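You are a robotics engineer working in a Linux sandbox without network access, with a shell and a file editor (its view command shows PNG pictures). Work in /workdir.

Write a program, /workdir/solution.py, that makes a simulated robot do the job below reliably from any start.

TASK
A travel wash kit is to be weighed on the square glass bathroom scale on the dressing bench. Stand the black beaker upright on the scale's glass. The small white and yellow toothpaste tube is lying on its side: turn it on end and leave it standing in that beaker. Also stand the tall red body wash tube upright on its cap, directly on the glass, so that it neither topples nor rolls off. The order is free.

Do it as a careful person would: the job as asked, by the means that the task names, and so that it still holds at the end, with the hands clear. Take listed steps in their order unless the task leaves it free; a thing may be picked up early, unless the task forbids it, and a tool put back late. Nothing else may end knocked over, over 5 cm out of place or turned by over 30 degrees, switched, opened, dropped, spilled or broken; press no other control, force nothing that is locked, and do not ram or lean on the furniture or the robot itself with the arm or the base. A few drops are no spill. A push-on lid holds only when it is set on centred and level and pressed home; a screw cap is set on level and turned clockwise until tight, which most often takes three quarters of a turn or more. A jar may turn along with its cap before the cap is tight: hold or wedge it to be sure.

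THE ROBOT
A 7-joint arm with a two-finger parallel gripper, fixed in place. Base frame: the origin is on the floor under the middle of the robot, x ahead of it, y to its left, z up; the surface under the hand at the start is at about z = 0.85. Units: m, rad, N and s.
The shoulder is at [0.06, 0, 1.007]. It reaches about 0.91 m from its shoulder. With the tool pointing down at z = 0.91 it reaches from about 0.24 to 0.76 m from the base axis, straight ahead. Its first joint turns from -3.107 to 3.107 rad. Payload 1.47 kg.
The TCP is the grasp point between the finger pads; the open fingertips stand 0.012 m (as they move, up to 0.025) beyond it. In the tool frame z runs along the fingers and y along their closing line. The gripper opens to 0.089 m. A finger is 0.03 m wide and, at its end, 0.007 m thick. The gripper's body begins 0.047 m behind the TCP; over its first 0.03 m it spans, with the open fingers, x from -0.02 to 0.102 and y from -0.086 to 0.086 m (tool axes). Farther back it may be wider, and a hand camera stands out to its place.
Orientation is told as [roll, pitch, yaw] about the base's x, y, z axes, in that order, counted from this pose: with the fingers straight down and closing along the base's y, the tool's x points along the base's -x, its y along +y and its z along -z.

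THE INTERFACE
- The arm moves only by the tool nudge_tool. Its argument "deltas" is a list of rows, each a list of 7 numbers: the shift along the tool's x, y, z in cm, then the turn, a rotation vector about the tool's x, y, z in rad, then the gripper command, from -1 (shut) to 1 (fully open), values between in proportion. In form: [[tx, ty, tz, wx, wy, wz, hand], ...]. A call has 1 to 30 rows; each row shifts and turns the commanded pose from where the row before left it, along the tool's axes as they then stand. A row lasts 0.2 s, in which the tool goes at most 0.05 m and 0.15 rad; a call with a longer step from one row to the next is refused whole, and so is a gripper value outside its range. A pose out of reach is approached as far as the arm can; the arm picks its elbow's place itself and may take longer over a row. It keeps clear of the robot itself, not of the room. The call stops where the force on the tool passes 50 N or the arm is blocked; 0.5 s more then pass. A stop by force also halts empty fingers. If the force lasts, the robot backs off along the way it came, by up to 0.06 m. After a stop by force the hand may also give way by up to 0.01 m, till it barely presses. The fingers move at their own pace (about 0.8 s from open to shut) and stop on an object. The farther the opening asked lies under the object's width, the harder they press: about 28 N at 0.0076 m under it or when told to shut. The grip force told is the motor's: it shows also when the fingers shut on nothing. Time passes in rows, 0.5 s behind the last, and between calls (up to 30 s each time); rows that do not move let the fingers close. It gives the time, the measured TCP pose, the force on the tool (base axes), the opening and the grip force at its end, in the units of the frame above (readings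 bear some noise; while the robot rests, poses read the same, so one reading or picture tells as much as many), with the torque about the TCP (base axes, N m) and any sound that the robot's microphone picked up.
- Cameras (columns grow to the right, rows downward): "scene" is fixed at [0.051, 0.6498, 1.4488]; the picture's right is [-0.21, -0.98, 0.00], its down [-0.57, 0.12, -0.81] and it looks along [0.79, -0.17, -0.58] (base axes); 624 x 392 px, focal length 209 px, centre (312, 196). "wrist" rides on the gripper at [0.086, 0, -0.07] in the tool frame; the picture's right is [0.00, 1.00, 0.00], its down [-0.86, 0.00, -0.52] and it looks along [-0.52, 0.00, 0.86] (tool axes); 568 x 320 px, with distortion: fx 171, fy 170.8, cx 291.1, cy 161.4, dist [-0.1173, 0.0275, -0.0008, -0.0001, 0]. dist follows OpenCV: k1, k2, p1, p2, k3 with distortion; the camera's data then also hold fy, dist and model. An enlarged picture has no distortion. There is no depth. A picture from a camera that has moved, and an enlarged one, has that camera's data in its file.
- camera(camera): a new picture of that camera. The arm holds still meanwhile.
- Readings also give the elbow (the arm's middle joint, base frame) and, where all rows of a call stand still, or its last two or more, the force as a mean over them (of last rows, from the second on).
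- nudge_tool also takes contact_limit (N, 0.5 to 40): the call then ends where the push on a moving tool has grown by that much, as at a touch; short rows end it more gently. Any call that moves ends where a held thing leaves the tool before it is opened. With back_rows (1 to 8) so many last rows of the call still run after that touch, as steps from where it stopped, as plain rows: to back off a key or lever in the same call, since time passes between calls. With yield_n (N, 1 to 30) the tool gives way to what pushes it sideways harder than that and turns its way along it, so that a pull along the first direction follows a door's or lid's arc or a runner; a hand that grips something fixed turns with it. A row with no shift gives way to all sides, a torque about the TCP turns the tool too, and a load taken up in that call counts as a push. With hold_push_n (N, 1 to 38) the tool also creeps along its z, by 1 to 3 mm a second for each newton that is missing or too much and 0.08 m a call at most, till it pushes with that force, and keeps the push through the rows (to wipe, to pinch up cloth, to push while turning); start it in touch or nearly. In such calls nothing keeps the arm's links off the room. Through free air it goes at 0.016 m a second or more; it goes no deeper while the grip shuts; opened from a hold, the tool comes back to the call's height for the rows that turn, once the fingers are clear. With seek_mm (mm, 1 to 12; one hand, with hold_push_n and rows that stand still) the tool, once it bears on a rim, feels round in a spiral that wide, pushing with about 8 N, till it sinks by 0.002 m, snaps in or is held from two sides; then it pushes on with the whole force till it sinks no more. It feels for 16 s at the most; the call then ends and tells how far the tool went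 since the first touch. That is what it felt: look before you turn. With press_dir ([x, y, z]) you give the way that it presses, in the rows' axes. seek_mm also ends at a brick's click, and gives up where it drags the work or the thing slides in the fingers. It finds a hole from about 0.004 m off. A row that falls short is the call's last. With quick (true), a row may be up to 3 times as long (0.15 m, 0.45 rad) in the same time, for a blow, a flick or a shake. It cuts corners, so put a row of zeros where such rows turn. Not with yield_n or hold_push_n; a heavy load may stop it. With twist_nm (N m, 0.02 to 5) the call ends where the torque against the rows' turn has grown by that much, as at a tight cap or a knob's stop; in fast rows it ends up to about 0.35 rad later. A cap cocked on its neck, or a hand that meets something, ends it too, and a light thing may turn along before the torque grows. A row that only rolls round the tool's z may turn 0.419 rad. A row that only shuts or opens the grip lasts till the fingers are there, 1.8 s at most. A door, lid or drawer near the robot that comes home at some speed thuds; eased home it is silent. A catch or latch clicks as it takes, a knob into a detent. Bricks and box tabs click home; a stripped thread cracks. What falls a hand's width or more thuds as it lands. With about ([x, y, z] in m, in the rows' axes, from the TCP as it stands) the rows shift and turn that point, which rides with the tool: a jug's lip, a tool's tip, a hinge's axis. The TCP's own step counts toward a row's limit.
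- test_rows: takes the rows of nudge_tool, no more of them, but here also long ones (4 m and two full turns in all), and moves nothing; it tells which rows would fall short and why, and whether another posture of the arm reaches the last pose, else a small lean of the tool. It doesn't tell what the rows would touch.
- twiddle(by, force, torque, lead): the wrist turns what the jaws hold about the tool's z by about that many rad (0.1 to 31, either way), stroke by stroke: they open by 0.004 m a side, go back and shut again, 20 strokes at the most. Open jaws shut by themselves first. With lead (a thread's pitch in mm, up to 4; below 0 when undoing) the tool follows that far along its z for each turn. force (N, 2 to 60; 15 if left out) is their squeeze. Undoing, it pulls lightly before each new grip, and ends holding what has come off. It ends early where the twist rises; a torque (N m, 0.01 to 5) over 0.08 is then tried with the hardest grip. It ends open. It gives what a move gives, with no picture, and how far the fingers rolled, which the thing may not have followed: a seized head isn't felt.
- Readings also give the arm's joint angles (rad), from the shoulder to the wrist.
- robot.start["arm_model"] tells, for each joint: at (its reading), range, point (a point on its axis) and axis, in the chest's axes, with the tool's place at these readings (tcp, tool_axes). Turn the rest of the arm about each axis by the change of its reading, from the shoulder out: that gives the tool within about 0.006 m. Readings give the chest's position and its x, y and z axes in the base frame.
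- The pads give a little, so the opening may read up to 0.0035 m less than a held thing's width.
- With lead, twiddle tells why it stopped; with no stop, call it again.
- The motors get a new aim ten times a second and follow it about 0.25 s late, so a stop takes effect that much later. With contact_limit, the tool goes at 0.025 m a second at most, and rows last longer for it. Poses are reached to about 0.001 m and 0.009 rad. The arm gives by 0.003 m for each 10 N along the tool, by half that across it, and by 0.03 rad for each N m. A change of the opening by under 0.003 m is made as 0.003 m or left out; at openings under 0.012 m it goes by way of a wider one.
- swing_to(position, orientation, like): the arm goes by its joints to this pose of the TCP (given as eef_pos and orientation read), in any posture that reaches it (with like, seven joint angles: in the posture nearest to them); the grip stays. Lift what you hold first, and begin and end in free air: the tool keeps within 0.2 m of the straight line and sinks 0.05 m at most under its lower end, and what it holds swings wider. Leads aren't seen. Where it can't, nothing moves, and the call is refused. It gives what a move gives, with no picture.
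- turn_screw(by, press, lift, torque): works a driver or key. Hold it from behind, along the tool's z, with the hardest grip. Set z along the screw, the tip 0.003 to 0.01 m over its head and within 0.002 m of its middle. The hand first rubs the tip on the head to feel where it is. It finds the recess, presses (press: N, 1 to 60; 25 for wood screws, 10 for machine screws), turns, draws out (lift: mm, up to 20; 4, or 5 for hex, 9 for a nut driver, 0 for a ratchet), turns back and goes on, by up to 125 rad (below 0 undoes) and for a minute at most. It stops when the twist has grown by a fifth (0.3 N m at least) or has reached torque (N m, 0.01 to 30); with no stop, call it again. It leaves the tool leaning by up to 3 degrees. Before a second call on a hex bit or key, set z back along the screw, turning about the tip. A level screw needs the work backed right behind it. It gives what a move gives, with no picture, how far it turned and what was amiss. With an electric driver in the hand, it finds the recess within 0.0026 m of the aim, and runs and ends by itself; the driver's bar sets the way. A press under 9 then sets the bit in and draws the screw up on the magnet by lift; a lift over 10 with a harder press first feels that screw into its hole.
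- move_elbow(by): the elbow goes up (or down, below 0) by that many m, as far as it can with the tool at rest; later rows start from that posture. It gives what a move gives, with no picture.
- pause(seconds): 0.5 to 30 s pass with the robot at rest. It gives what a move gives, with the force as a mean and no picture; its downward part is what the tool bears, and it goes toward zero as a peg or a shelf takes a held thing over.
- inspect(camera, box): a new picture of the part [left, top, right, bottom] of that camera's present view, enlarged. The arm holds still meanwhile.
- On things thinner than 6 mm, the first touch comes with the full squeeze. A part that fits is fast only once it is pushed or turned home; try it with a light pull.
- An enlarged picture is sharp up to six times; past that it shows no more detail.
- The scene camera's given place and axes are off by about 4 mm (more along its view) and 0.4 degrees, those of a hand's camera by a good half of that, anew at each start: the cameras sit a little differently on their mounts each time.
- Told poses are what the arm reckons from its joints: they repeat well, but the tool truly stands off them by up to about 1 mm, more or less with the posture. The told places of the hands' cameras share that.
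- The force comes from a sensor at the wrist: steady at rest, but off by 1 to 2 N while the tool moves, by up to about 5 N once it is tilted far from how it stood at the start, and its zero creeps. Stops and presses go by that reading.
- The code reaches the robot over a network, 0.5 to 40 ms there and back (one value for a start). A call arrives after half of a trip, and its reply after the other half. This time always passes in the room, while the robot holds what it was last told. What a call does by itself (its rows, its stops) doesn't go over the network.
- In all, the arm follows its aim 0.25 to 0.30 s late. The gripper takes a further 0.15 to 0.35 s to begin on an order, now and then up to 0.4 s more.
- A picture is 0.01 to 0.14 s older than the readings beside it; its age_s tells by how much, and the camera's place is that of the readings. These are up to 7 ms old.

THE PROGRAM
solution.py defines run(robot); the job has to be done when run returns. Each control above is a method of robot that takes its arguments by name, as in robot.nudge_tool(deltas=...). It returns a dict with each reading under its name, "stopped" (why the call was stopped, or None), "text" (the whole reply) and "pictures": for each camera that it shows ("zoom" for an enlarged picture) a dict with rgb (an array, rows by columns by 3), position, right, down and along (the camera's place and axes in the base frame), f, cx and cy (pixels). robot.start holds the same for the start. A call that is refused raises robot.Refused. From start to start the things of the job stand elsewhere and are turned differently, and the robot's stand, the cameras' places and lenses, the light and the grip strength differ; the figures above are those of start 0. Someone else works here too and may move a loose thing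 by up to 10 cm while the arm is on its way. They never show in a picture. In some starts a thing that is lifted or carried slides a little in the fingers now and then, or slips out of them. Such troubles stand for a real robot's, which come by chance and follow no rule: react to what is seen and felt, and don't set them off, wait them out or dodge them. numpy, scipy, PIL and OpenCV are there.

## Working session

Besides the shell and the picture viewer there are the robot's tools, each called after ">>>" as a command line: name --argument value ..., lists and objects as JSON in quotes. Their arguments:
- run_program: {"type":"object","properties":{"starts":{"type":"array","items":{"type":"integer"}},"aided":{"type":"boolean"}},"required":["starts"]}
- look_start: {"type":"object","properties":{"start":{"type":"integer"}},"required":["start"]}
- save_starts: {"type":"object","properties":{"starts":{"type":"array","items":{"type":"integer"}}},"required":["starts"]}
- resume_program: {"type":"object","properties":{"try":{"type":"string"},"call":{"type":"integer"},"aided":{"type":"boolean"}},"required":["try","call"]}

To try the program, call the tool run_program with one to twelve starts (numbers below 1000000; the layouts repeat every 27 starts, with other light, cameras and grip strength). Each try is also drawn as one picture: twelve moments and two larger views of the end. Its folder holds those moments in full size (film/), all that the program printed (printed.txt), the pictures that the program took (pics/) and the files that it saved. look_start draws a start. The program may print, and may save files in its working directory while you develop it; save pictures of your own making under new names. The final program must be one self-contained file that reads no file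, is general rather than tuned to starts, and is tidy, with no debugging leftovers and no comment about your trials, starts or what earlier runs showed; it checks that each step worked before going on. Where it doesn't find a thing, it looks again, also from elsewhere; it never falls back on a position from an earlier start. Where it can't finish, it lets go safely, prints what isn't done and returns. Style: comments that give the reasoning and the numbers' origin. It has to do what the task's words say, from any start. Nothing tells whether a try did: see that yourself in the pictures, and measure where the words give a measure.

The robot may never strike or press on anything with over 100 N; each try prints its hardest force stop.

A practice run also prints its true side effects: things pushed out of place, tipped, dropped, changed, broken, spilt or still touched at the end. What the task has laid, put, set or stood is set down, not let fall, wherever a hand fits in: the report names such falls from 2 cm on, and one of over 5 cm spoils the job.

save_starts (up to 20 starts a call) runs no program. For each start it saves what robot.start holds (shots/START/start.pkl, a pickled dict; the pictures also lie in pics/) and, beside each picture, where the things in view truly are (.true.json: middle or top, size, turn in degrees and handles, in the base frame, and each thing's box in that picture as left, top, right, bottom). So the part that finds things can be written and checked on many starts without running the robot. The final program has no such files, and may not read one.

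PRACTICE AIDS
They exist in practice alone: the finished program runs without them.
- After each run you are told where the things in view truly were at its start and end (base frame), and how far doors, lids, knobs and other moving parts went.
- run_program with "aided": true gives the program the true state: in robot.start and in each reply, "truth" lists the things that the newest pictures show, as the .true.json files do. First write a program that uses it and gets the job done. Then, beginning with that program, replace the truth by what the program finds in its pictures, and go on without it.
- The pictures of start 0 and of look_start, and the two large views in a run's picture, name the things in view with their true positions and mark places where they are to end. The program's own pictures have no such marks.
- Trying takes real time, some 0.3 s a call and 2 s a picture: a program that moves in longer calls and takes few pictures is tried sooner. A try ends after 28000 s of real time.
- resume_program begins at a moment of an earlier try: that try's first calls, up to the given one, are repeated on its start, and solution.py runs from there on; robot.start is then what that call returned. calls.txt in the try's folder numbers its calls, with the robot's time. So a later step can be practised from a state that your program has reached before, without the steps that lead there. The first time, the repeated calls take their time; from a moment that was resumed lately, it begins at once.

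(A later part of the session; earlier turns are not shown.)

View /workdir/v/m1.png

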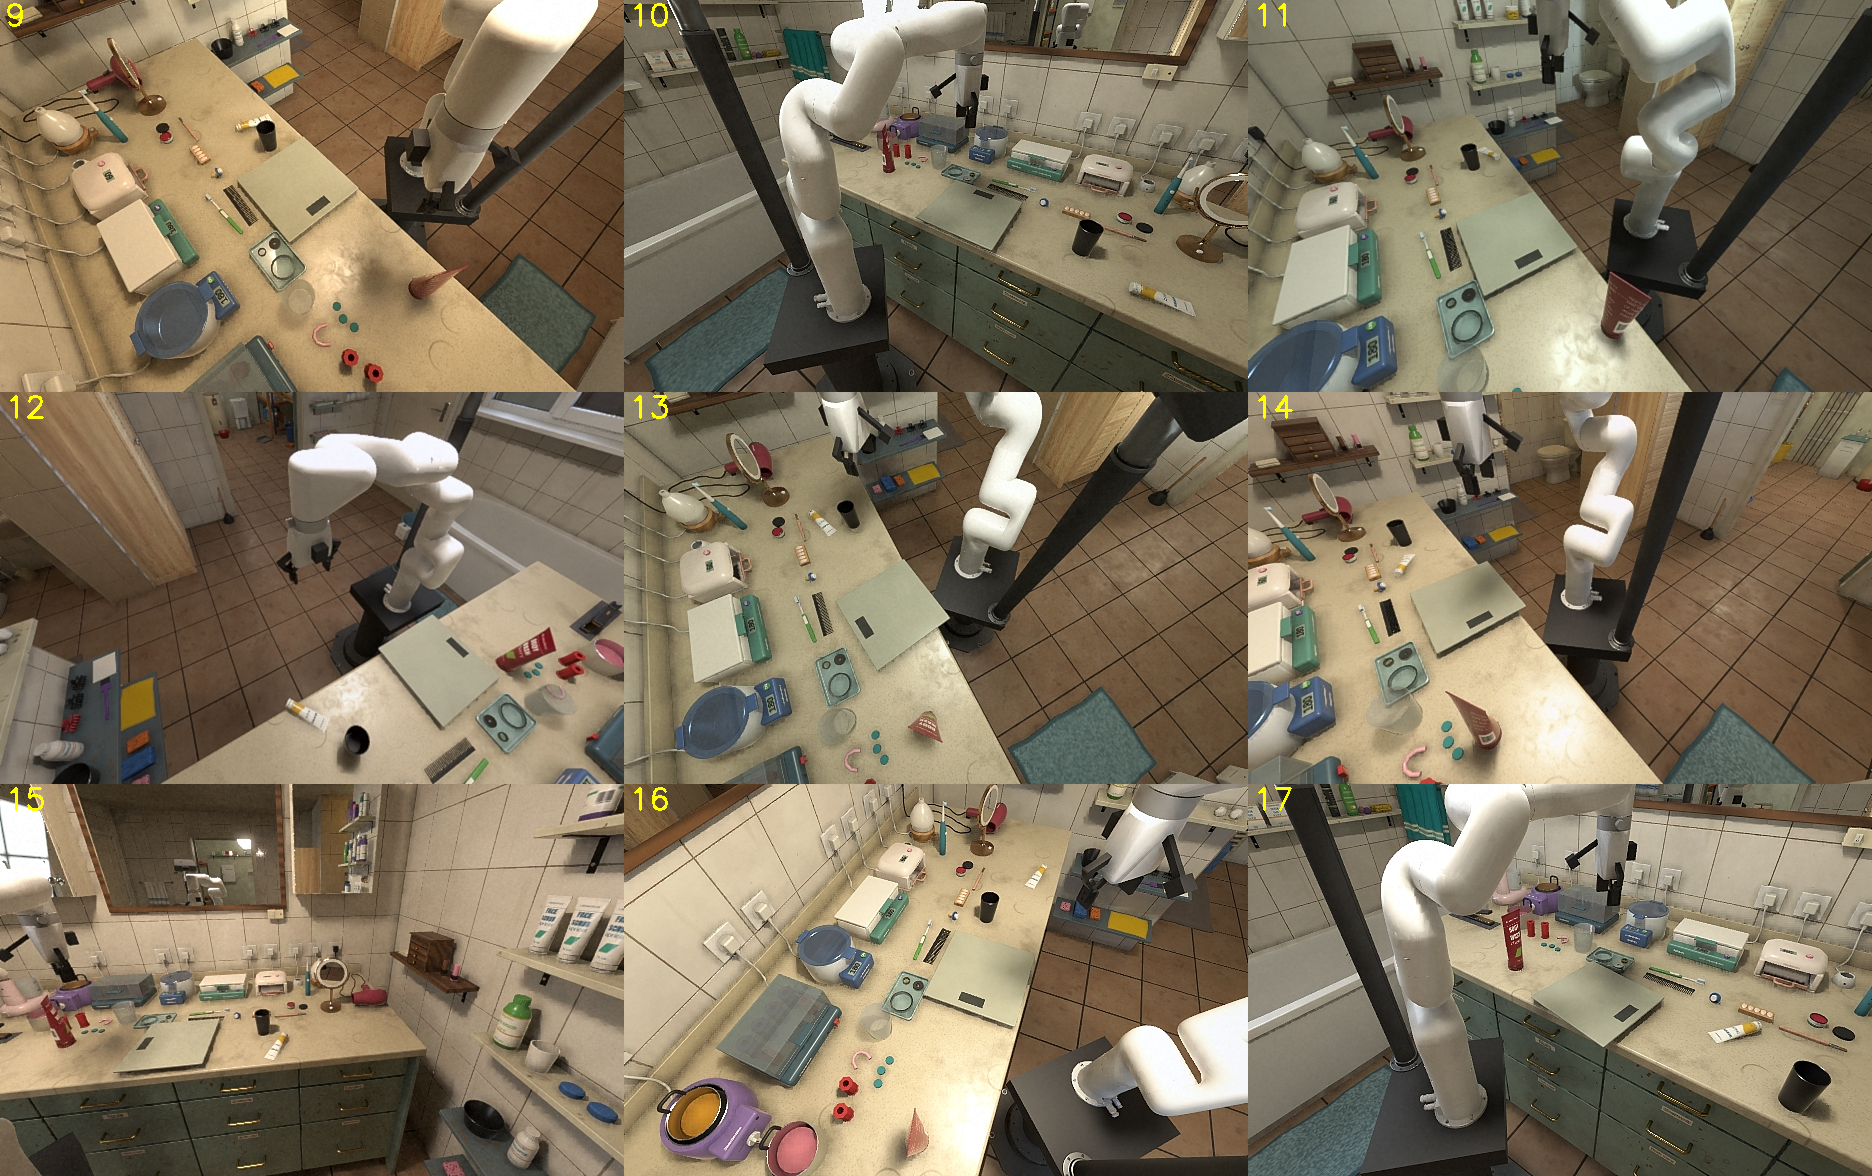

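View /workdir/v/m2.png

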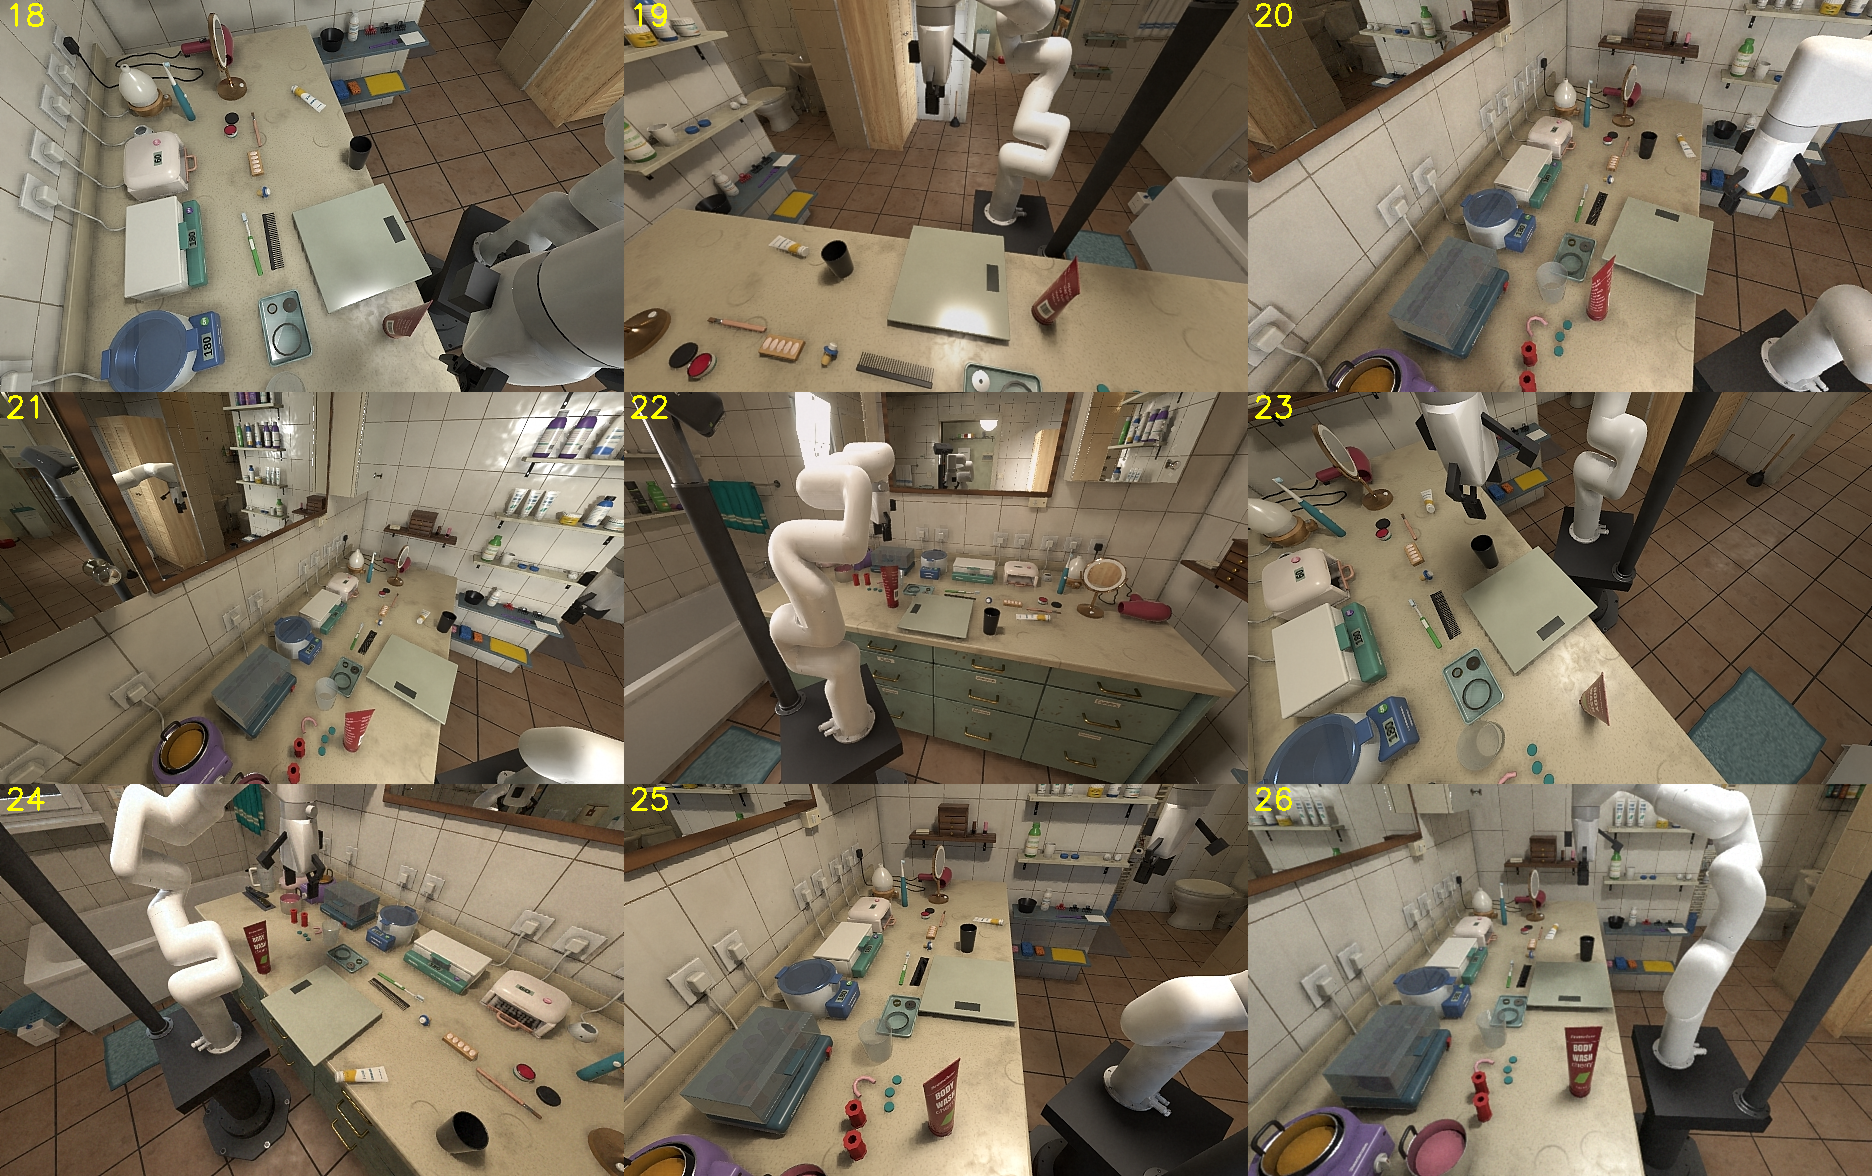

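```bash
cd /workdir; cat > solution.py <<'EOF'
import numpy as np, pickle, time
from scipy.spatial.transform import Rotation as Rot
R0=np.diag([-1.,1,-1])
def run(robot):
    st={'r':robot.start}
    log=[]
    def pose():
        r=st['r']; return np.array(r['eef_pos']), Rot.from_euler('xyz',r['orientation']).as_matrix()@R0
    def go(p,R,hand=1):
        p0,Ra=pose()
        w=Rot.from_matrix(Ra.T@R).as_rotvec()
        n=int(max(np.linalg.norm(p-p0)/.045,np.linalg.norm(w)/.14))+1
        rows=[];Rk=Ra
        for k in range(n):
            rows.append([*(Rk.T@(p-p0)/n*100),*(w/n),hand]); Rk=Rk@Rot.from_rotvec(w/n).as_matrix()
        for i in range(0,n,30):
            t=time.time()
            st['r']=robot.nudge_tool(deltas=[list(map(float,r)) for r in rows[i:i+30]])
        print(st['r']['text'], list(st['r']['pictures']), time.time()-t)
        print('err',pose()[0]-p)
    def keep(tag,r):
        log.append((tag,{k:v for k,v in r.items()}))
    def tool(yaw,lean=0):
        return Rot.from_euler('z',yaw).as_matrix()@Rot.from_euler('y',-lean).as_matrix()@R0
    def zoom(cam,P,size,tag):
        r=robot.camera(camera=cam); keep(tag+'_full',r)
        c=r['pictures'][cam]
        d=np.array(P)-c['position']; z=d@c['along']
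        u=c['cx']+c['f']*(d@c['right'])/z; v=c['cy']+c['f']*(d@c['down'])/z
        h=size*c['f']/z/2
        H,W=c['rgb'].shape[:2]
        box=[int(max(0,u-h)),int(max(0,v-h)),int(min(W,u+h)),int(min(H,v+h))]
        try:
            r=robot.inspect(camera=cam,box=box); keep(tag,r)
            print(tag,box,r['text'],{k:(v.shape if k=='rgb' else v) for k,v in r['pictures']['zoom'].items()})
        except robot.Refused as e: print('refused',e)
    print(robot.start.get('truth'))
    T={t['name']:t for t in robot.start['truth']}
    zoom('scene',pose()[0]+[0,0,.1],.45,'hand')
    for n,size in [('body wash tube',.26),('toothpaste tube',.2),('beaker',.18)]:
        c=np.array(T[n]['centre'])
        az=np.arctan2(c[1],c[0]-.06)
        zoom('scene',c,size,n+'_scene')
        for dy,lean in [(0,-.3),(-.8,.3),(.8,.3)]:
            R=tool(az+dy,lean)
            along=R@np.array([-.52,0,.86])
            cam=c-along*(.36 if 'body' in n else .3)
            p=cam-R@np.array([.086,0,-.07])
            go(np.array([*pose()[0][:2],1.2]),pose()[1])
            go(np.array([*p[:2],1.2]),R)
            p[2]=max(p[2],1.1 if 'body' in n else 1.0)
            go(p,R)
            zoom('wrist',c,size,n+'_%.1f'%dy)
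    print(robot.test_rows(deltas=[[0,0,-5,0,0,0,1],[-80,0,0,0,0,0,1]]))
    pickle.dump(log,open('log.pkl','wb'))
EOF
```

```text
(no output)
```

>>> run_program --starts '[24]' --aided true

```text
start 24: the program ran to its end; ended at 46 s after 54 calls; force stops 0; side effects: none; picture: runs/003_start24/film.png
truly, at the start (base frame, m): beaker middle [0.344, -0.612, 0.898], turned 85.0 degrees; bathroom scale middle [0.343, -0.177, 0.862], turned -179.0 degrees; toothpaste tube middle [0.293, -0.404, 0.864], turned 148.0 degrees; body wash tube middle [0.295, 0.098, 0.952], turned -4.0 degrees; body wash flip cap middle [0.295, 0.098, 0.853], turned to -0.0 degrees (shut 0.0, open 130.0); brooch middle [0.563, -0.092, 0.858], turned 180.0 degrees; bangle middle [0.585, -0.022, 0.86], turned 180.0 degrees; soaking beaker middle [0.605, 0.075, 0.893], turned 180.0 degrees; trinket dish middle [0.585, -0.05, 0.857], turned -90.0 degrees; signet ring middle [0.605, -0.095, 0.858], turned 180.0 degrees; cleaning tablet middle [0.54, 0.145, 0.853], turned 180.0 degrees; cleaning tablet middle [0.548, 0.177, 0.853], turned 180.0 degrees; cleaning tablet middle [0.54, 0.209, 0.853], turned 180.0 degrees; mouth guard middle [0.618, 0.168, 0.855], turned -120.0 degrees; comb middle [0.57, -0.265, 0.852], turned -92.0 degrees
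truly, at the end (base frame, m): beaker middle [0.344, -0.612, 0.898], turned 85.0 degrees; bathroom scale middle [0.344, -0.189, 0.862], turned -178.0 degrees; toothpaste tube middle [0.293, -0.404, 0.864], turned 148.0 degrees; body wash tube middle [0.298, 0.104, 0.952], turned 11.0 degrees; toothpaste flip cap middle [0.238, -0.37, 0.866], turned to 0.0 degrees (shut 0.0, open 130.0); gel brush middle [0.545, -0.648, 0.855], turned -90.0 degrees; press-on nail middle [0.57, -0.547, 0.867], turned -90.0 degrees; press-on nail middle [0.57, -0.531, 0.867], turned -90.0 degrees; press-on nail middle [0.57, -0.515, 0.867], turned -90.0 degrees; press-on nail middle [0.57, -0.499, 0.867], turned -90.0 degrees; press-on nail stand middle [0.57, -0.515, 0.858], turned -90.0 degrees; soother middle [0.567, -0.408, 0.863], turned -110.0 degrees
truly, parts that move: body wash flip cap turns from 0 (shut) to 130 (open) degrees: -0 at the start, -0 to -0 on the way, -0 at the end; toothpaste flip cap turns from 0 (shut) to 130 (open) degrees: 0 at the start, 0 to 0 on the way, 0 at the end; teeth drawer slides from 0 (shut) to 380 (open) mm: 0 at the start, 0 to 0 on the way, 0 at the end
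, 1.0, 0.0], [0.0, 0.0, 1.0]]
hardest press of base, trunk or arm so far: 50 N
stops so far: 1 [] 1.3612258434295654
err [-0.00162773 -0.00060403 -0.00051685]
beaker_0.8 [240, 110, 342, 212] 3.06 times; it has an f, cx and cy of its own {'position': array([ 0.1308, -0.5378,  1.0994]), 'right': array([ 0.3311,  0.9436, -0.0031]), 'down': array([ 0.6284, -0.218 ,  0.7468]), 'along': array([ 0.7039, -0.2491, -0.6651]), 'f': 523.0, 'cx': 284.2, 'cy': 160.6, 'age_s': 0.043, 'rgb': (319, 568, 3)}
{'stopped': None, 'text': 'would fall short: row 2 (row 2: the arm is stretched; short by 0.671 m and 0.0 rad; no clear posture reaches the last pose from here)', 'would fall short': 'row 2 (row 2: the arm is stretched; short by 0.671 m and 0.0 rad; no clear posture reaches the last pose from here)', 'truth': [{'name': 'beaker', 'centre': [0.344, -0.612, 0.898], 'size': [0.062, 0.059, 0.095], 'yaw': 85.0, 'tilt': 0, 'foot_top_z': [0.85, 0.945]}, {'name': 'bathroom scale', 'centre': [0.344, -0.189, 0.862], 'size': [0.275, 0.275, 0.025], 'yaw': -178.0, 'tilt': 0, 'foot_top_z': [0.85, 0.875]}, {'name': 'toothpaste tube', 'centre': [0.293, -0.404, 0.864], 'size': [0.123, 0.039, 0.028], 'yaw': 148.0, 'tilt': 1, 'foot_top_z': [0.849, 0.879]}, {'name': 'toothpaste flip cap', 'centre': [0.238, -0.37, 0.866], 'handles': [[0.24, -0.371, 0.879]], 'moves': 'turns', 'axis': [-0.53, -0.85, 0.0], 'pivot': [0.24, -0.371, 0.852], 'now': 0.0, 'shut_open': [0.0, 130.0]}, {'name': 'gel brush', 'centre': [0.545, -0.648, 0.855], 'size': [0.146, 0.011, 0.011], 'yaw': -90.0, 'tilt': 0, 'foot_top_z': [0.85, 0.861]}, {'name': 'press-on nail', 'centre': [0.57, -0.547, 0.867], 'size': [0.014, 0.022, 0.002], 'yaw': -90.0, 'tilt': 0, 'foot_top_z': [0.866, 0.868]}, {'name': 'press-on nail', 'centre': [0.57, -0.531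, 0.867], 'size': [0.014, 0.022, 0.002], 'yaw': -90.0, 'tilt': 0, 'foot_top_z': [0.866, 0.868]}, {'name': 'press-on nail', 'centre': [0.57, -0.515, 0.867], 'size': [0.014, 0.022, 0.002], 'yaw': -90.0, 'tilt': 0, 'foot_top_z': [0.866, 0.868]}, {'name': 'press-on nail', 'centre': [0.57, -0.499, 0.867], 'size': [0.014, 0.022, 0.002], 'yaw': -90.0, 'tilt': 0, 'foot_top_z': [0.866, 0.868]}, {'name': 'press-on nail stand', 'centre': [0.57, -0.515, 0.858], 'size': [0.085, 0.036, 0.016], 'yaw': -90.0, 'tilt': 0, 'foot_top_z': [0.85, 0.866]}, {'name': 'soother', 'centre': [0.567, -0.408, 0.863], 'size': [0.032, 0.038, 0.032], 'yaw': -110.0, 'tilt': 24, 'foot_top_z': [0.838, 0.888]}], 'pictures': {}}
```

```bash
cd /workdir; ls runs/003_start24 runs/003_start24/pics | head -80; cat runs/003_start24/calls.txt | cut -c1-200 | head -60; grep -v "^chest\|^moment\|^opening\|^finger" runs/003_start24/printed.txt | cut -c1-300 | sed -n 2,60p;  grep -n -i "stop" runs/003_start24/printed.txt | cut -c1-300 | head
```

```text
runs/003_start24:
calls.txt
film
film.png
log.pkl
pics
printed.txt
solution.py

runs/003_start24/pics:
000_scene.json
000_scene.png
000_wrist.json
000_wrist.png
001_scene.json
001_scene.png
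002_zoom.json
002_zoom.png
003_scene.json
003_scene.png
004_zoom.json
004_zoom.png
008_wrist.json
008_wrist.png
009_zoom.json
009_zoom.png
014_wrist.json
014_wrist.png
015_zoom.json
015_zoom.png
020_wrist.json
020_wrist.png
021_zoom.json
021_zoom.png
022_scene.json
022_scene.png
023_zoom.json
023_zoom.png
028_wrist.json
028_wrist.png
029_zoom.json
029_zoom.png
034_wrist.json
034_wrist.png
035_zoom.json
035_zoom.png
040_wrist.json
040_wrist.png
041_zoom.json
041_zoom.png
042_scene.json
042_scene.png
043_zoom.json
043_zoom.png
047_wrist.json
047_wrist.png
048_zoom.json
048_zoom.png
053_wrist.json
053_wrist.png
054_zoom.json
054_zoom.png
059_wrist.json
059_wrist.png
060_zoom.json
060_zoom.png
1 0.0 s camera
2 0.1 s inspect
3 0.1 s camera
4 0.1 s inspect
5 0.9 s nudge_tool
6 2.3 s nudge_tool
7 3.1 s nudge_tool
8 3.1 s camera
9 3.2 s inspect
10 4.0 s nudge_tool
11 6.1 s nudge_tool
12 7.1 s nudge_tool
13 7.1 s camera
14 7.2 s inspect
15 8.2 s nudge_tool
16 11.7 s nudge_tool
17 12.6 s nudge_tool
18 12.7 s camera
19 12.7 s inspect
20 12.7 s camera
21 12.8 s inspect
22 13.8 s nudge_tool
23 18.7 s nudge_tool
24 20.7 s nudge_tool
25 20.8 s camera
26 20.8 s inspect
27 23.0 s nudge_tool
28 25.3 s nudge_tool
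29 27.2 s nudge_tool
30 27.2 s camera
31 27.2 s inspect
32 28.4 s nudge_tool
33 31.4 s nudge_tool
34 33.6 s nudge_tool
35 33.6 s camera
36 33.6 s inspect
37 33.7 s camera
38 33.7 s inspect
39 35.2 s nudge_tool
40 37.1 s nudge_tool
41 38.0 s nudge_tool
42 38.0 s camera
43 38.1 s inspect
44 39.0 s nudge_tool
45 40.8 s nudge_tool
46 41.6 s nudge_tool
47 41.6 s camera
48 41.6 s inspect
49 42.4 s nudge_tool
50 44.8 s nudge_tool
51 46.2 s nudge_tool
52 46.2 s camera
53 46.3 s inspect
54 46.3 s test_rows
hand [202, 0, 399, 158] 2.48 times; it has an f, cx and cy of its own {'position': array([ 0.0505, -0.4994,  1.4487]), 'right': array([ 0.7871, -0.6168,  0.    ]), 'down': array([-0.4477, -0.5713, -0.6879]), 'along': array([ 0.4243,  0.5415, -0.7258]), 'f': 563.7, 'cx': 340.5, 'cy': 486.3, 'age_s': 
body wash tube_scene [223, 127, 298, 202] 5.23 times; it has an f, cx and cy of its own {'position': array([ 0.0505, -0.4994,  1.4487]), 'right': array([ 0.7871, -0.6168,  0.    ]), 'down': array([-0.4477, -0.5713, -0.6879]), 'along': array([ 0.4243,  0.5415, -0.7258]), 'f': 1187.6, 'cx': 581.2, 'cy
t: 0.9
eef_pos: [0.3907, -0.0254, 1.1999]
orientation: [-0.002, 0.0, -0.002]
wrist_force: [-0.2, 0.0, 0.0]
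joint angles: [-1.738, -0.901, 0.74, 1.676, 0.661, 2.105, 2.3]
elbow: [0.129, 0.1969, 1.2191]
joints allow a turn about the tool's z of: [1.222, -6.109]
err [-2.e-04  0.e+00 -1.e-04]
t: 2.3
eef_pos: [0.2704, 0.0878, 1.2008]
orientation: [-0.002, 0.299, 0.398]
wrist_force: [-0.4, -0.3, 0.4]
joint angles: [-1.379, -1.033, 0.67, 1.689, 0.396, 2.386, 2.023]
elbow: [0.048, 0.233, 1.1919]
joints allow a turn about the tool's z of: [1.745, -0.175]
err [-0.00071986 -0.00024147  0.0008    ]
t: 3.1
eef_pos: [0.2718, 0.088, 1.21]
orientation: [0.0, 0.3, 0.396]
wrist_force: [-0.1, -0.2, -0.2]
joint angles: [-1.391, -1.005, 0.674, 1.646, 0.389, 2.403, 2.03]
elbow: [0.0519, 0.228, 1.199]
joints allow a turn about the tool's z of: [1.745, -6.283]
err [ 6.80141256e-04 -4.14730080e-05 -8.05267709e-04]
body wash tube_0.0 [230, 99, 352, 222] 2.51 times; it has an f, cx and cy of its own {'position': array([0.216 , 0.0645, 1.3038]), 'right': array([-0.3869,  0.9221, -0.0011]), 'down': array([0.895 , 0.3758, 0.2403]), 'along': array([ 0.2219,  0.0921, -0.9707]), 'f': 429.8, 'cx': 284.1, 'cy': 161.7, 
t: 4.0
eef_pos: [0.2719, 0.0877, 1.2004]
orientation: [0.0, 0.302, 0.396]
wrist_force: [-0.2, 0.1, -0.1]
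joint angles: [-1.381, -1.03, 0.675, 1.688, 0.396, 2.386, 2.026]
elbow: [0.0491, 0.232, 1.1929]
joints allow a turn about the tool's z of: [1.745, -0.349]
err [ 1.e-04 -3.e-04  4.e-04]
t: 6.1
eef_pos: [0.1412, 0.1649, 1.1987]
orientation: [0.0, -0.304, -0.412]
wrist_force: [0.0, -0.3, 0.2]
joint angles: [-1.468, -1.55, 0.0, 1.871, 0.534, 2.604, 2.576]
elbow: [0.0301, 0.2901, 1.0661]
joints allow a turn about the tool's z of: [0.524, -0.524]
err [ 0.00014357  0.00092145 -0.0013    ]
t: 7.1
eef_pos: [0.1406, 0.1639, 1.1523]
orientation: [0.002, -0.3, -0.399]
wrist_force: [-0.2, 0.0, 0.4]
joint angles: [-1.475, -1.702, -0.002, 2.042, 0.522, 2.595, 2.541]
elbow: [0.0309, 0.296, 1.021]
joints allow a turn about the tool's z of: [0.524, -0.698]
err [-4.56425708e-04 -7.85470689e-05  1.30802212e-03]
body wash tube_-0.8 [229, 98, 351, 220] 2.53 times; it has an f, cx and cy of its own {'position': array([0.0468, 0.2037, 1.1957]), 'right': array([3.881e-01, 9.217e-01, 5.000e-04]), 'down': array([ 0.6112, -0.2578,  0.7482]), 'along': array([ 0.6898, -0.2901, -0.6634]), 'f': 433.2, 'cx': 286.9, 'cy
t: 8.2
eef_pos: [0.1408, 0.1636, 1.2002]
orientation: [0.0, -0.3, -0.399]
wrist_force: [0.0, -0.2, 0.1]
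joint angles: [-1.47, -1.541, 0.0, 1.868, 0.532, 2.608, 2.559]
elbow: [0.031, 0.29, 1.0681]
joints allow a turn about the tool's z of: [0.524, -0.524]
205:stops so far: 1
206:stopped in row 4: the arm was blocked (upper arm on something outside); the commanded pose is now the measured one [] 2.328704357147217
223:stops so far: 1 [] 1.7086365222930908
238:stops so far: 1 [] 2.8769161701202393
253:stops so far: 1 [] 2.146333694458008
270:stops so far: 1 [] 1.2553892135620117
286:stops so far: 1 [] 1.5057704448699951
302:stops so far: 1 [] 0.7777819633483887
318:stops so far: 1 [] 0.7442505359649658
334:stops so far: 1 [] 1.6972389221191406
```

View /workdir/runs/003_start24/film.png

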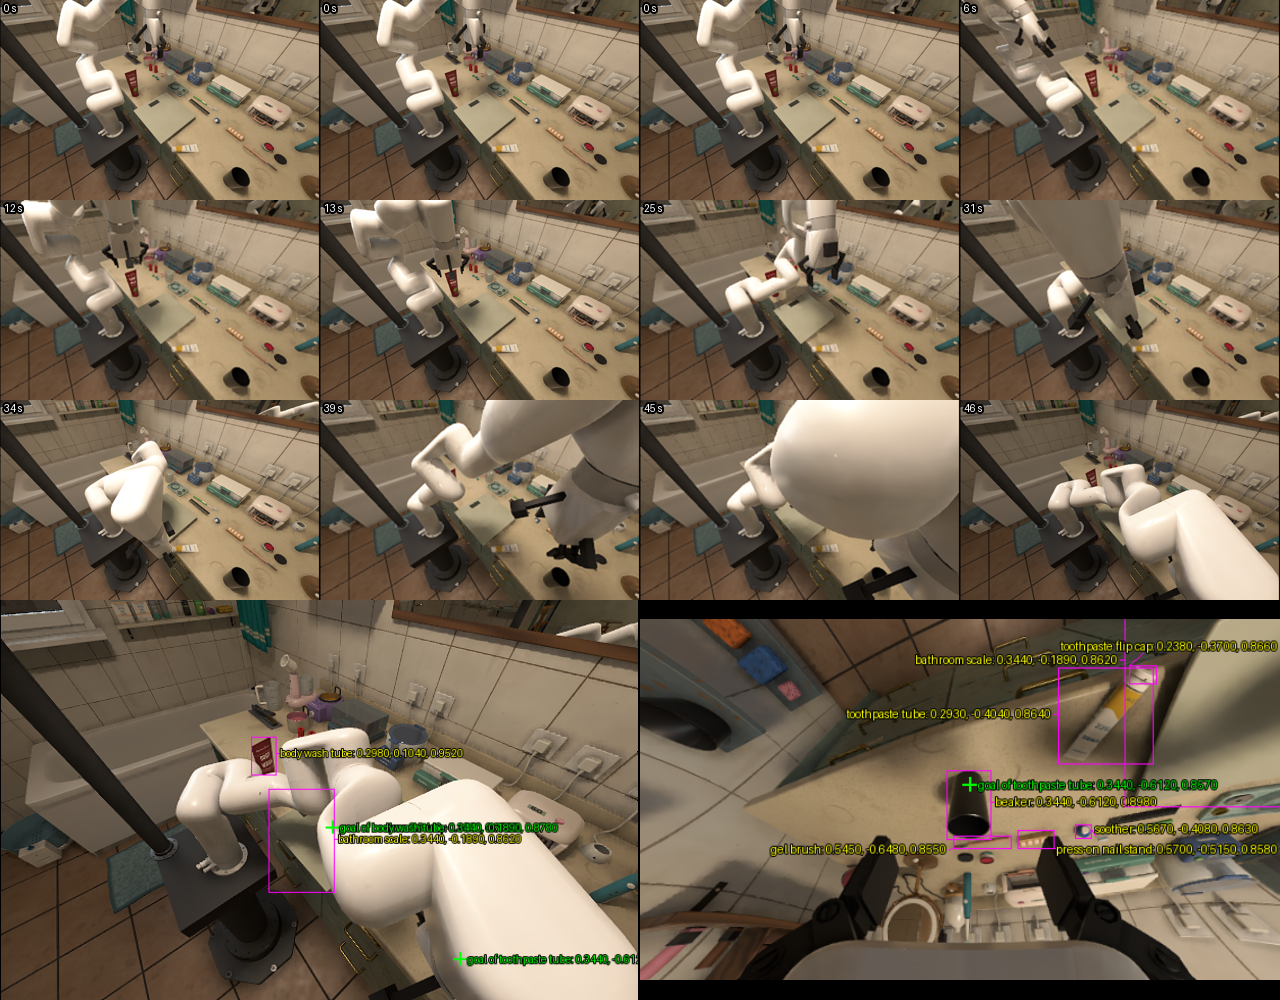

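```bash
cd /workdir; python3 -c "
import pickle,cv2,numpy as np
log=pickle.load(open('runs/003_start24/log.pkl','rb'))
ims=[]
for tag,r in log:
    if 'zoom' in r['pictures']:
        im=r['pictures']['zoom']['rgb'][:,:,::-1].copy(); print(tag,im.shape)
        im=cv2.resize(im,(624,int(624*im.shape[0]/im.shape[1])))
        c=np.zeros((392,624,3),np.uint8); c[:im.shape[0]]=im[:392]
        cv2.putText(c,tag,(5,25),0,.7,(0,255,255),2); ims.append(c)
ims=ims[1:]
cv2.imwrite('v/a.png',np.vstack([np.hstack(ims[r::4]) for r in range(4)]))
"; sed -n 190,225p runs/003_start24/printed.txt | cut -c1-250
```

```text
hand (392, 624, 3)
body wash tube_scene (392, 624, 3)
body wash tube_0.0 (319, 568, 3)
body wash tube_-0.8 (319, 568, 3)
body wash tube_0.8 (319, 568, 3)
toothpaste tube_scene (392, 624, 3)
toothpaste tube_0.0 (319, 568, 3)
toothpaste tube_-0.8 (319, 568, 3)
toothpaste tube_0.8 (319, 568, 3)
beaker_scene (392, 624, 3)
beaker_0.0 (319, 568, 3)
beaker_-0.8 (319, 568, 3)
beaker_0.8 (319, 568, 3)
err [-0.0002655   0.00063117 -0.0002    ]
t: 27.2
eef_pos: [0.3259, -0.2823, 1.0721]
orientation: [0.021, -0.293, -1.848]
wrist_force: [-0.2, -0.6, 1.5]
moment: [0.11, -0.01, -0.01]
opening: 0.0889
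finger_force: 0.1
joint angles: [0.028, 1.888, -2.738, 2.056, 1.349, 2.447, 3.046]
elbow: [0.3543, -0.0121, 0.961]
joints allow a turn about the tool's z of: [0.0, -6.283]
the upper arm leant on something, up to 96 N
chest position: [-0.0005, 0.0004, 1.0069]
chest axes: [[1.0, 0.0002, 0.0006], [-0.0002, 1.0, -0.0003], [-0.0006, 0.0003, 1.0]]
hardest press of base, trunk or arm so far: 50 N
stops so far: 1
stopped in row 4: the arm was blocked (upper arm on something outside); the commanded pose is now the measured one [] 2.328704357147217
err [-0.0005655   0.00393117  0.04918315]
toothpaste tube_-0.8 [238, 93, 339, 194] 3.08 times; it has an f, cx and cy of its own {'position': array([ 0.353 , -0.1835,  1.116 ]), 'right': array([ 0.9633, -0.2678,  0.0206]), 'down': array([-0.1941, -0.6409,  0.7427]), 'along': array([-0.1858, 
t: 28.4
eef_pos: [0.3265, -0.2821, 1.2005]
orientation: [0.017, -0.293, -1.848]
wrist_force: [0.0, -0.7, 0.0]
moment: [0.1, 0.01, -0.01]
opening: 0.0889
finger_force: 0.0
joint angles: [-0.031, 1.475, -2.798, 1.63, 1.253, 2.475, 3.06]
elbow: [0.3461, -0.0271, 1.0849]
joints allow a turn about the tool's z of: [0.0, -6.283]
the upper arm leant on something, up to 48 N
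chest position: [0.0, -0.0, 1.0069]
chest axes: [[1.0, 0.0, 0.0], [0.0, 1.0, 0.0], [0.0, 0.0, 1.0]]
hardest press of base, trunk or arm so far: 50 N
stops so far: 1 [] 1.7086365222930908
err [0.0006 0.0002 0.0005]
t: 31.4
```

View /workdir/v/a.png

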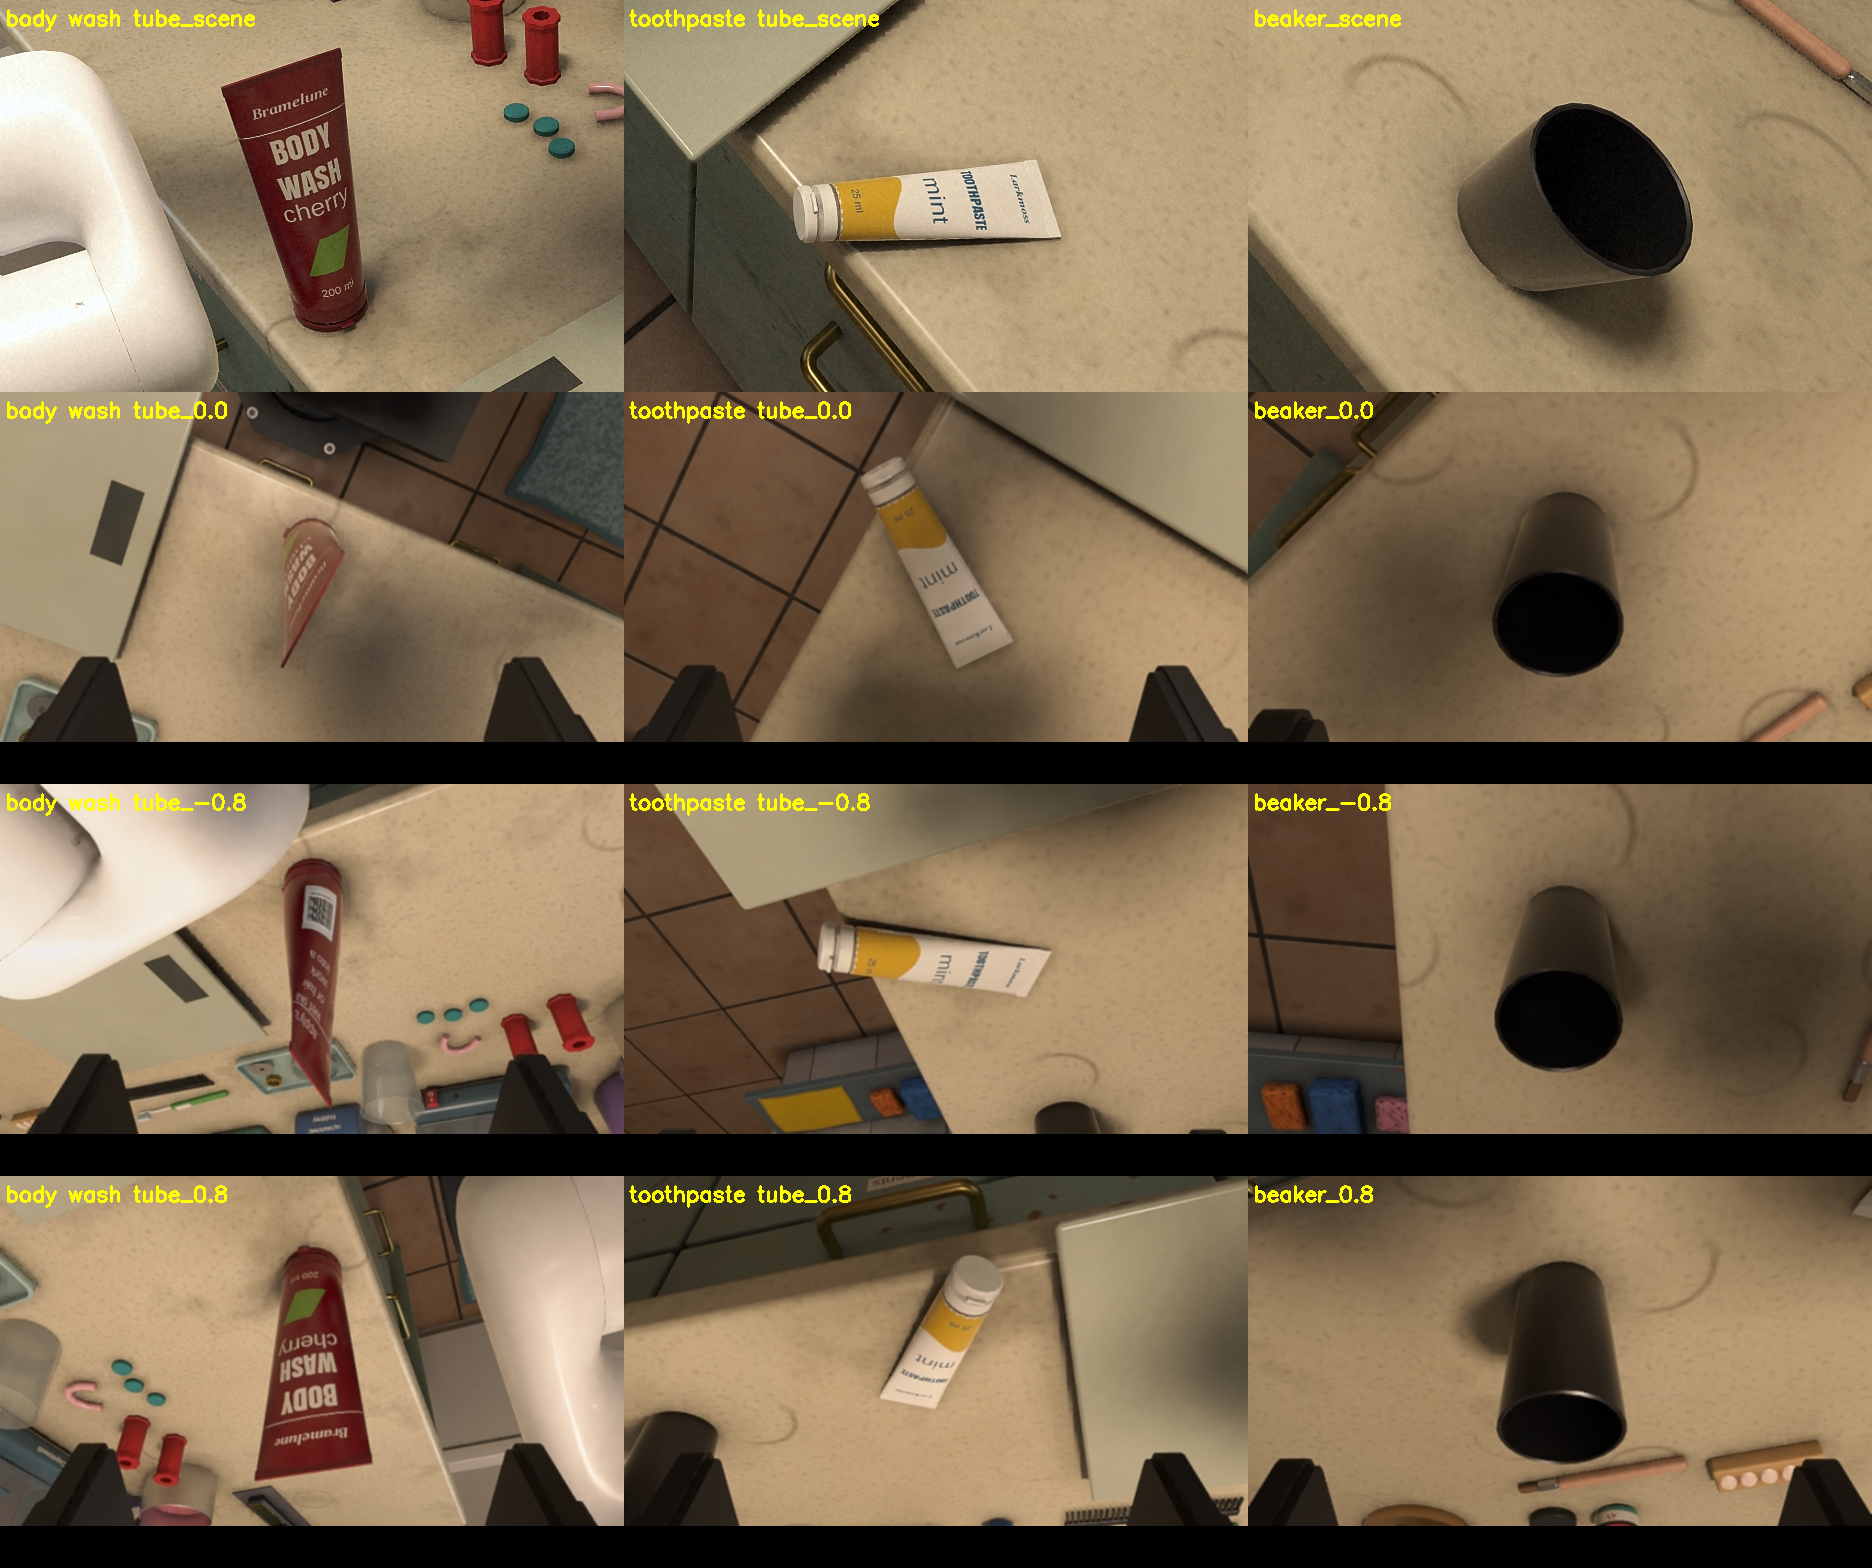

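```bash
cd /workdir; python3 -c "
import pickle,cv2,numpy as np
for i in range(27):
    s=pickle.load(open(f'shots/{i}/start.pkl','rb'))
    print(i,s['joint angles'],s['elbow'],s['eef_pos'], s['pictures']['wrist']['dist'][:2], s['pictures']['wrist']['cx'], s['arm_model']['range'][3])
ims=[cv2.imread(f'shots/{i}/pics/000_wrist.png') for i in [1,2,3,6,8,10,12,17,19,20,24,26]]
cv2.imwrite('v/a.png',np.vstack([np.hstack(ims[3*r:3*r+3]) for r in range(4)]))
"
```

```text
0 [0.925, -0.253, 0.0, 1.414, 0.0, 1.981, -2.217] [0.0471, -0.0181, 1.304] [0.2627, 0.2692, 1.2648] [-0.1173  0.0275] 291.1 [-0.05236, 3.15905]
1 [1.613, -0.532, -0.878, 1.45, -0.449, 2.009, -2.532] [0.105, -0.1181, 1.276] [0.4172, 0.0575, 1.2389] [-0.1173  0.0275] 291.1 [-0.05236, 3.15905]
2 [-1.693, -0.745, 0.77, 1.417, 0.625, 2.206, 2.47] [0.1172, 0.1651, 1.248] [0.3915, 0.006, 1.2552] [-0.1173  0.0275] 291.1 [-0.05236, 3.15905]
3 [0.787, -0.073, 0.014, 1.391, 0.002, 1.824, -2.34] [0.0809, 0.0222, 1.3031] [0.3511, 0.3015, 1.2171] [-0.1173  0.0275] 291.1 [-0.05236, 3.15905]
4 [-0.567, -0.319, -0.166, 1.773, -0.052, 1.682, 2.41] [0.0191, 0.0159, 1.3009] [0.3203, -0.2594, 1.1699] [-0.1173  0.0275] 291.1 [-0.05236, 3.15905]
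5 [1.293, -0.414, -0.651, 1.47, -0.271, 1.993, -2.571] [0.0691, -0.085, 1.2921] [0.3806, 0.0912, 1.2539] [-0.1173  0.0275] 291.1 [-0.05236, 3.15905]
6 [-0.606, -0.325, 0.127, 1.581, 0.044, 1.881, 2.67] [0.0278, 0.0299, 1.3011] [0.3663, -0.1386, 1.233] [-0.1173  0.0275] 291.1 [-0.05236, 3.15905]
7 [0.705, -0.017, 0.002, 1.51, 0.0, 1.649, -2.436] [0.0961, 0.0309, 1.301] [0.4091, 0.2973, 1.1584] [-0.1173  0.0275] 291.1 [-0.05236, 3.15905]
8 [1.454, -0.504, -0.717, 1.504, -0.36, 2.005, -2.498] [0.0819, -0.1101, 1.283] [0.3826, 0.0817, 1.2463] [-0.1173  0.0275] 291.1 [-0.05236, 3.15905]
9 [1.133, -0.113, 0.019, 1.508, 0.002, 1.749, -1.986] [0.0671, 0.0179, 1.304] [0.2294, 0.3827, 1.1935] [-0.1173  0.0275] 291.1 [-0.05236, 3.15905]
10 [0.407, 0.084, 0.18, 1.36, -0.016, 1.698, -2.557] [0.1258, 0.0391, 1.295] [0.4654, 0.2619, 1.1682] [-0.1173  0.0275] 291.1 [-0.05236, 3.15905]
11 [-1.698, -0.742, 0.77, 1.419, 0.623, 2.204, 2.464] [0.118, 0.1639, 1.2482] [0.3916, 0.0026, 1.2549] [-0.1173  0.0275] 291.1 [-0.05236, 3.15905]
12 [-1.559, 0.014, -0.038, 1.407, 0.002, 1.717, 1.545] [0.0588, -0.056, 1.2988] [0.0489, -0.4601, 1.1805] [-0.1173  0.0275] 291.1 [-0.05236, 3.15905]
13 [1.408, -0.663, -0.789, 1.747, -0.475, 1.864, -2.552] [0.0719, -0.1549, 1.261] [0.4111, 0.029, 1.1786] [-0.1173  0.0275] 291.1 [-0.05236, 3.15905]
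14 [1.065, -0.613, -0.342, 1.772, -0.209, 1.948, -2.438] [0.0131, -0.121, 1.2751] [0.3029, 0.1041, 1.2251] [-0.1173  0.0275] 291.1 [-0.05236, 3.15905]
15 [0.941, -0.129, 0.012, 1.567, 0.0, 1.703, -2.189] [0.0677, 0.0121, 1.304] [0.3026, 0.342, 1.1798] [-0.1173  0.0275] 291.1 [-0.05236, 3.15905]
16 [1.299, -0.679, -0.504, 1.628, -0.36, 2.1, -2.436] [0.0439, -0.1499, 1.2638] [0.3172, 0.047, 1.2522] [-0.1173  0.0275] 291.1 [-0.05236, 3.15905]
17 [0.337, 0.056, 0.216, 1.414, -0.012, 1.674, -2.592] [0.12, 0.0328, 1.2969] [0.4689, 0.2458, 1.1625] [-0.1173  0.0275] 291.1 [-0.05236, 3.15905]
18 [1.124, 0.003, -0.037, 1.251, 0.0, 1.888, -2.053] [0.085, 0.0469, 1.3001] [0.2602, 0.3813, 1.2336] [-0.1173  0.0275] 291.1 [-0.05236, 3.15905]
19 [1.251, -0.686, -0.435, 1.803, -0.293, 1.962, -2.349] [0.0339, -0.148, 1.2641] [0.3058, 0.0953, 1.2163] [-0.1173  0.0275] 291.1 [-0.05236, 3.15905]
20 [0.965, -0.627, -0.23, 1.92, -0.138, 1.836, -2.402] [-0.0039, -0.1139, 1.274] [0.2878, 0.139, 1.1904] [-0.1173  0.0275] 291.1 [-0.05236, 3.15905]
21 [-0.613, -0.363, -0.061, 1.719, -0.019, 1.785, 2.468] [0.013, 0.0291, 1.3] [0.32, -0.2174, 1.2009] [-0.1173  0.0275] 291.1 [-0.05236, 3.15905]
22 [0.862, -0.075, 0.037, 1.424, 0.003, 1.792, -2.243] [0.0778, 0.0241, 1.3032] [0.3226, 0.332, 1.2073] [-0.1173  0.0275] 291.1 [-0.05236, 3.15905]
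23 [1.058, -0.281, 0.007, 1.742, 0.003, 1.682, -2.075] [0.0439, -0.027, 1.303] [0.242, 0.3299, 1.1708] [-0.1173  0.0275] 291.1 [-0.05236, 3.15905]
24 [-1.73, -0.932, 0.742, 1.73, 0.672, 2.082, 2.285] [0.1289, 0.204, 1.2131] [0.3909, -0.0254, 1.1866] [-0.1173  0.0275] 291.1 [-0.05236, 3.15905]
25 [-0.635, -0.408, -0.042, 1.754, -0.019, 1.794, 2.464] [0.0041, 0.039, 1.2971] [0.3088, -0.2089, 1.2016] [-0.1173  0.0275] 291.1 [-0.05236, 3.15905]
26 [-0.637, -0.188, 0.007, 1.457, 0.002, 1.873, 2.513] [0.0571, 0.0021, 1.305] [0.3646, -0.2212, 1.2341] [-0.1173  0.0275] 291.1 [-0.05236, 3.15905]
```

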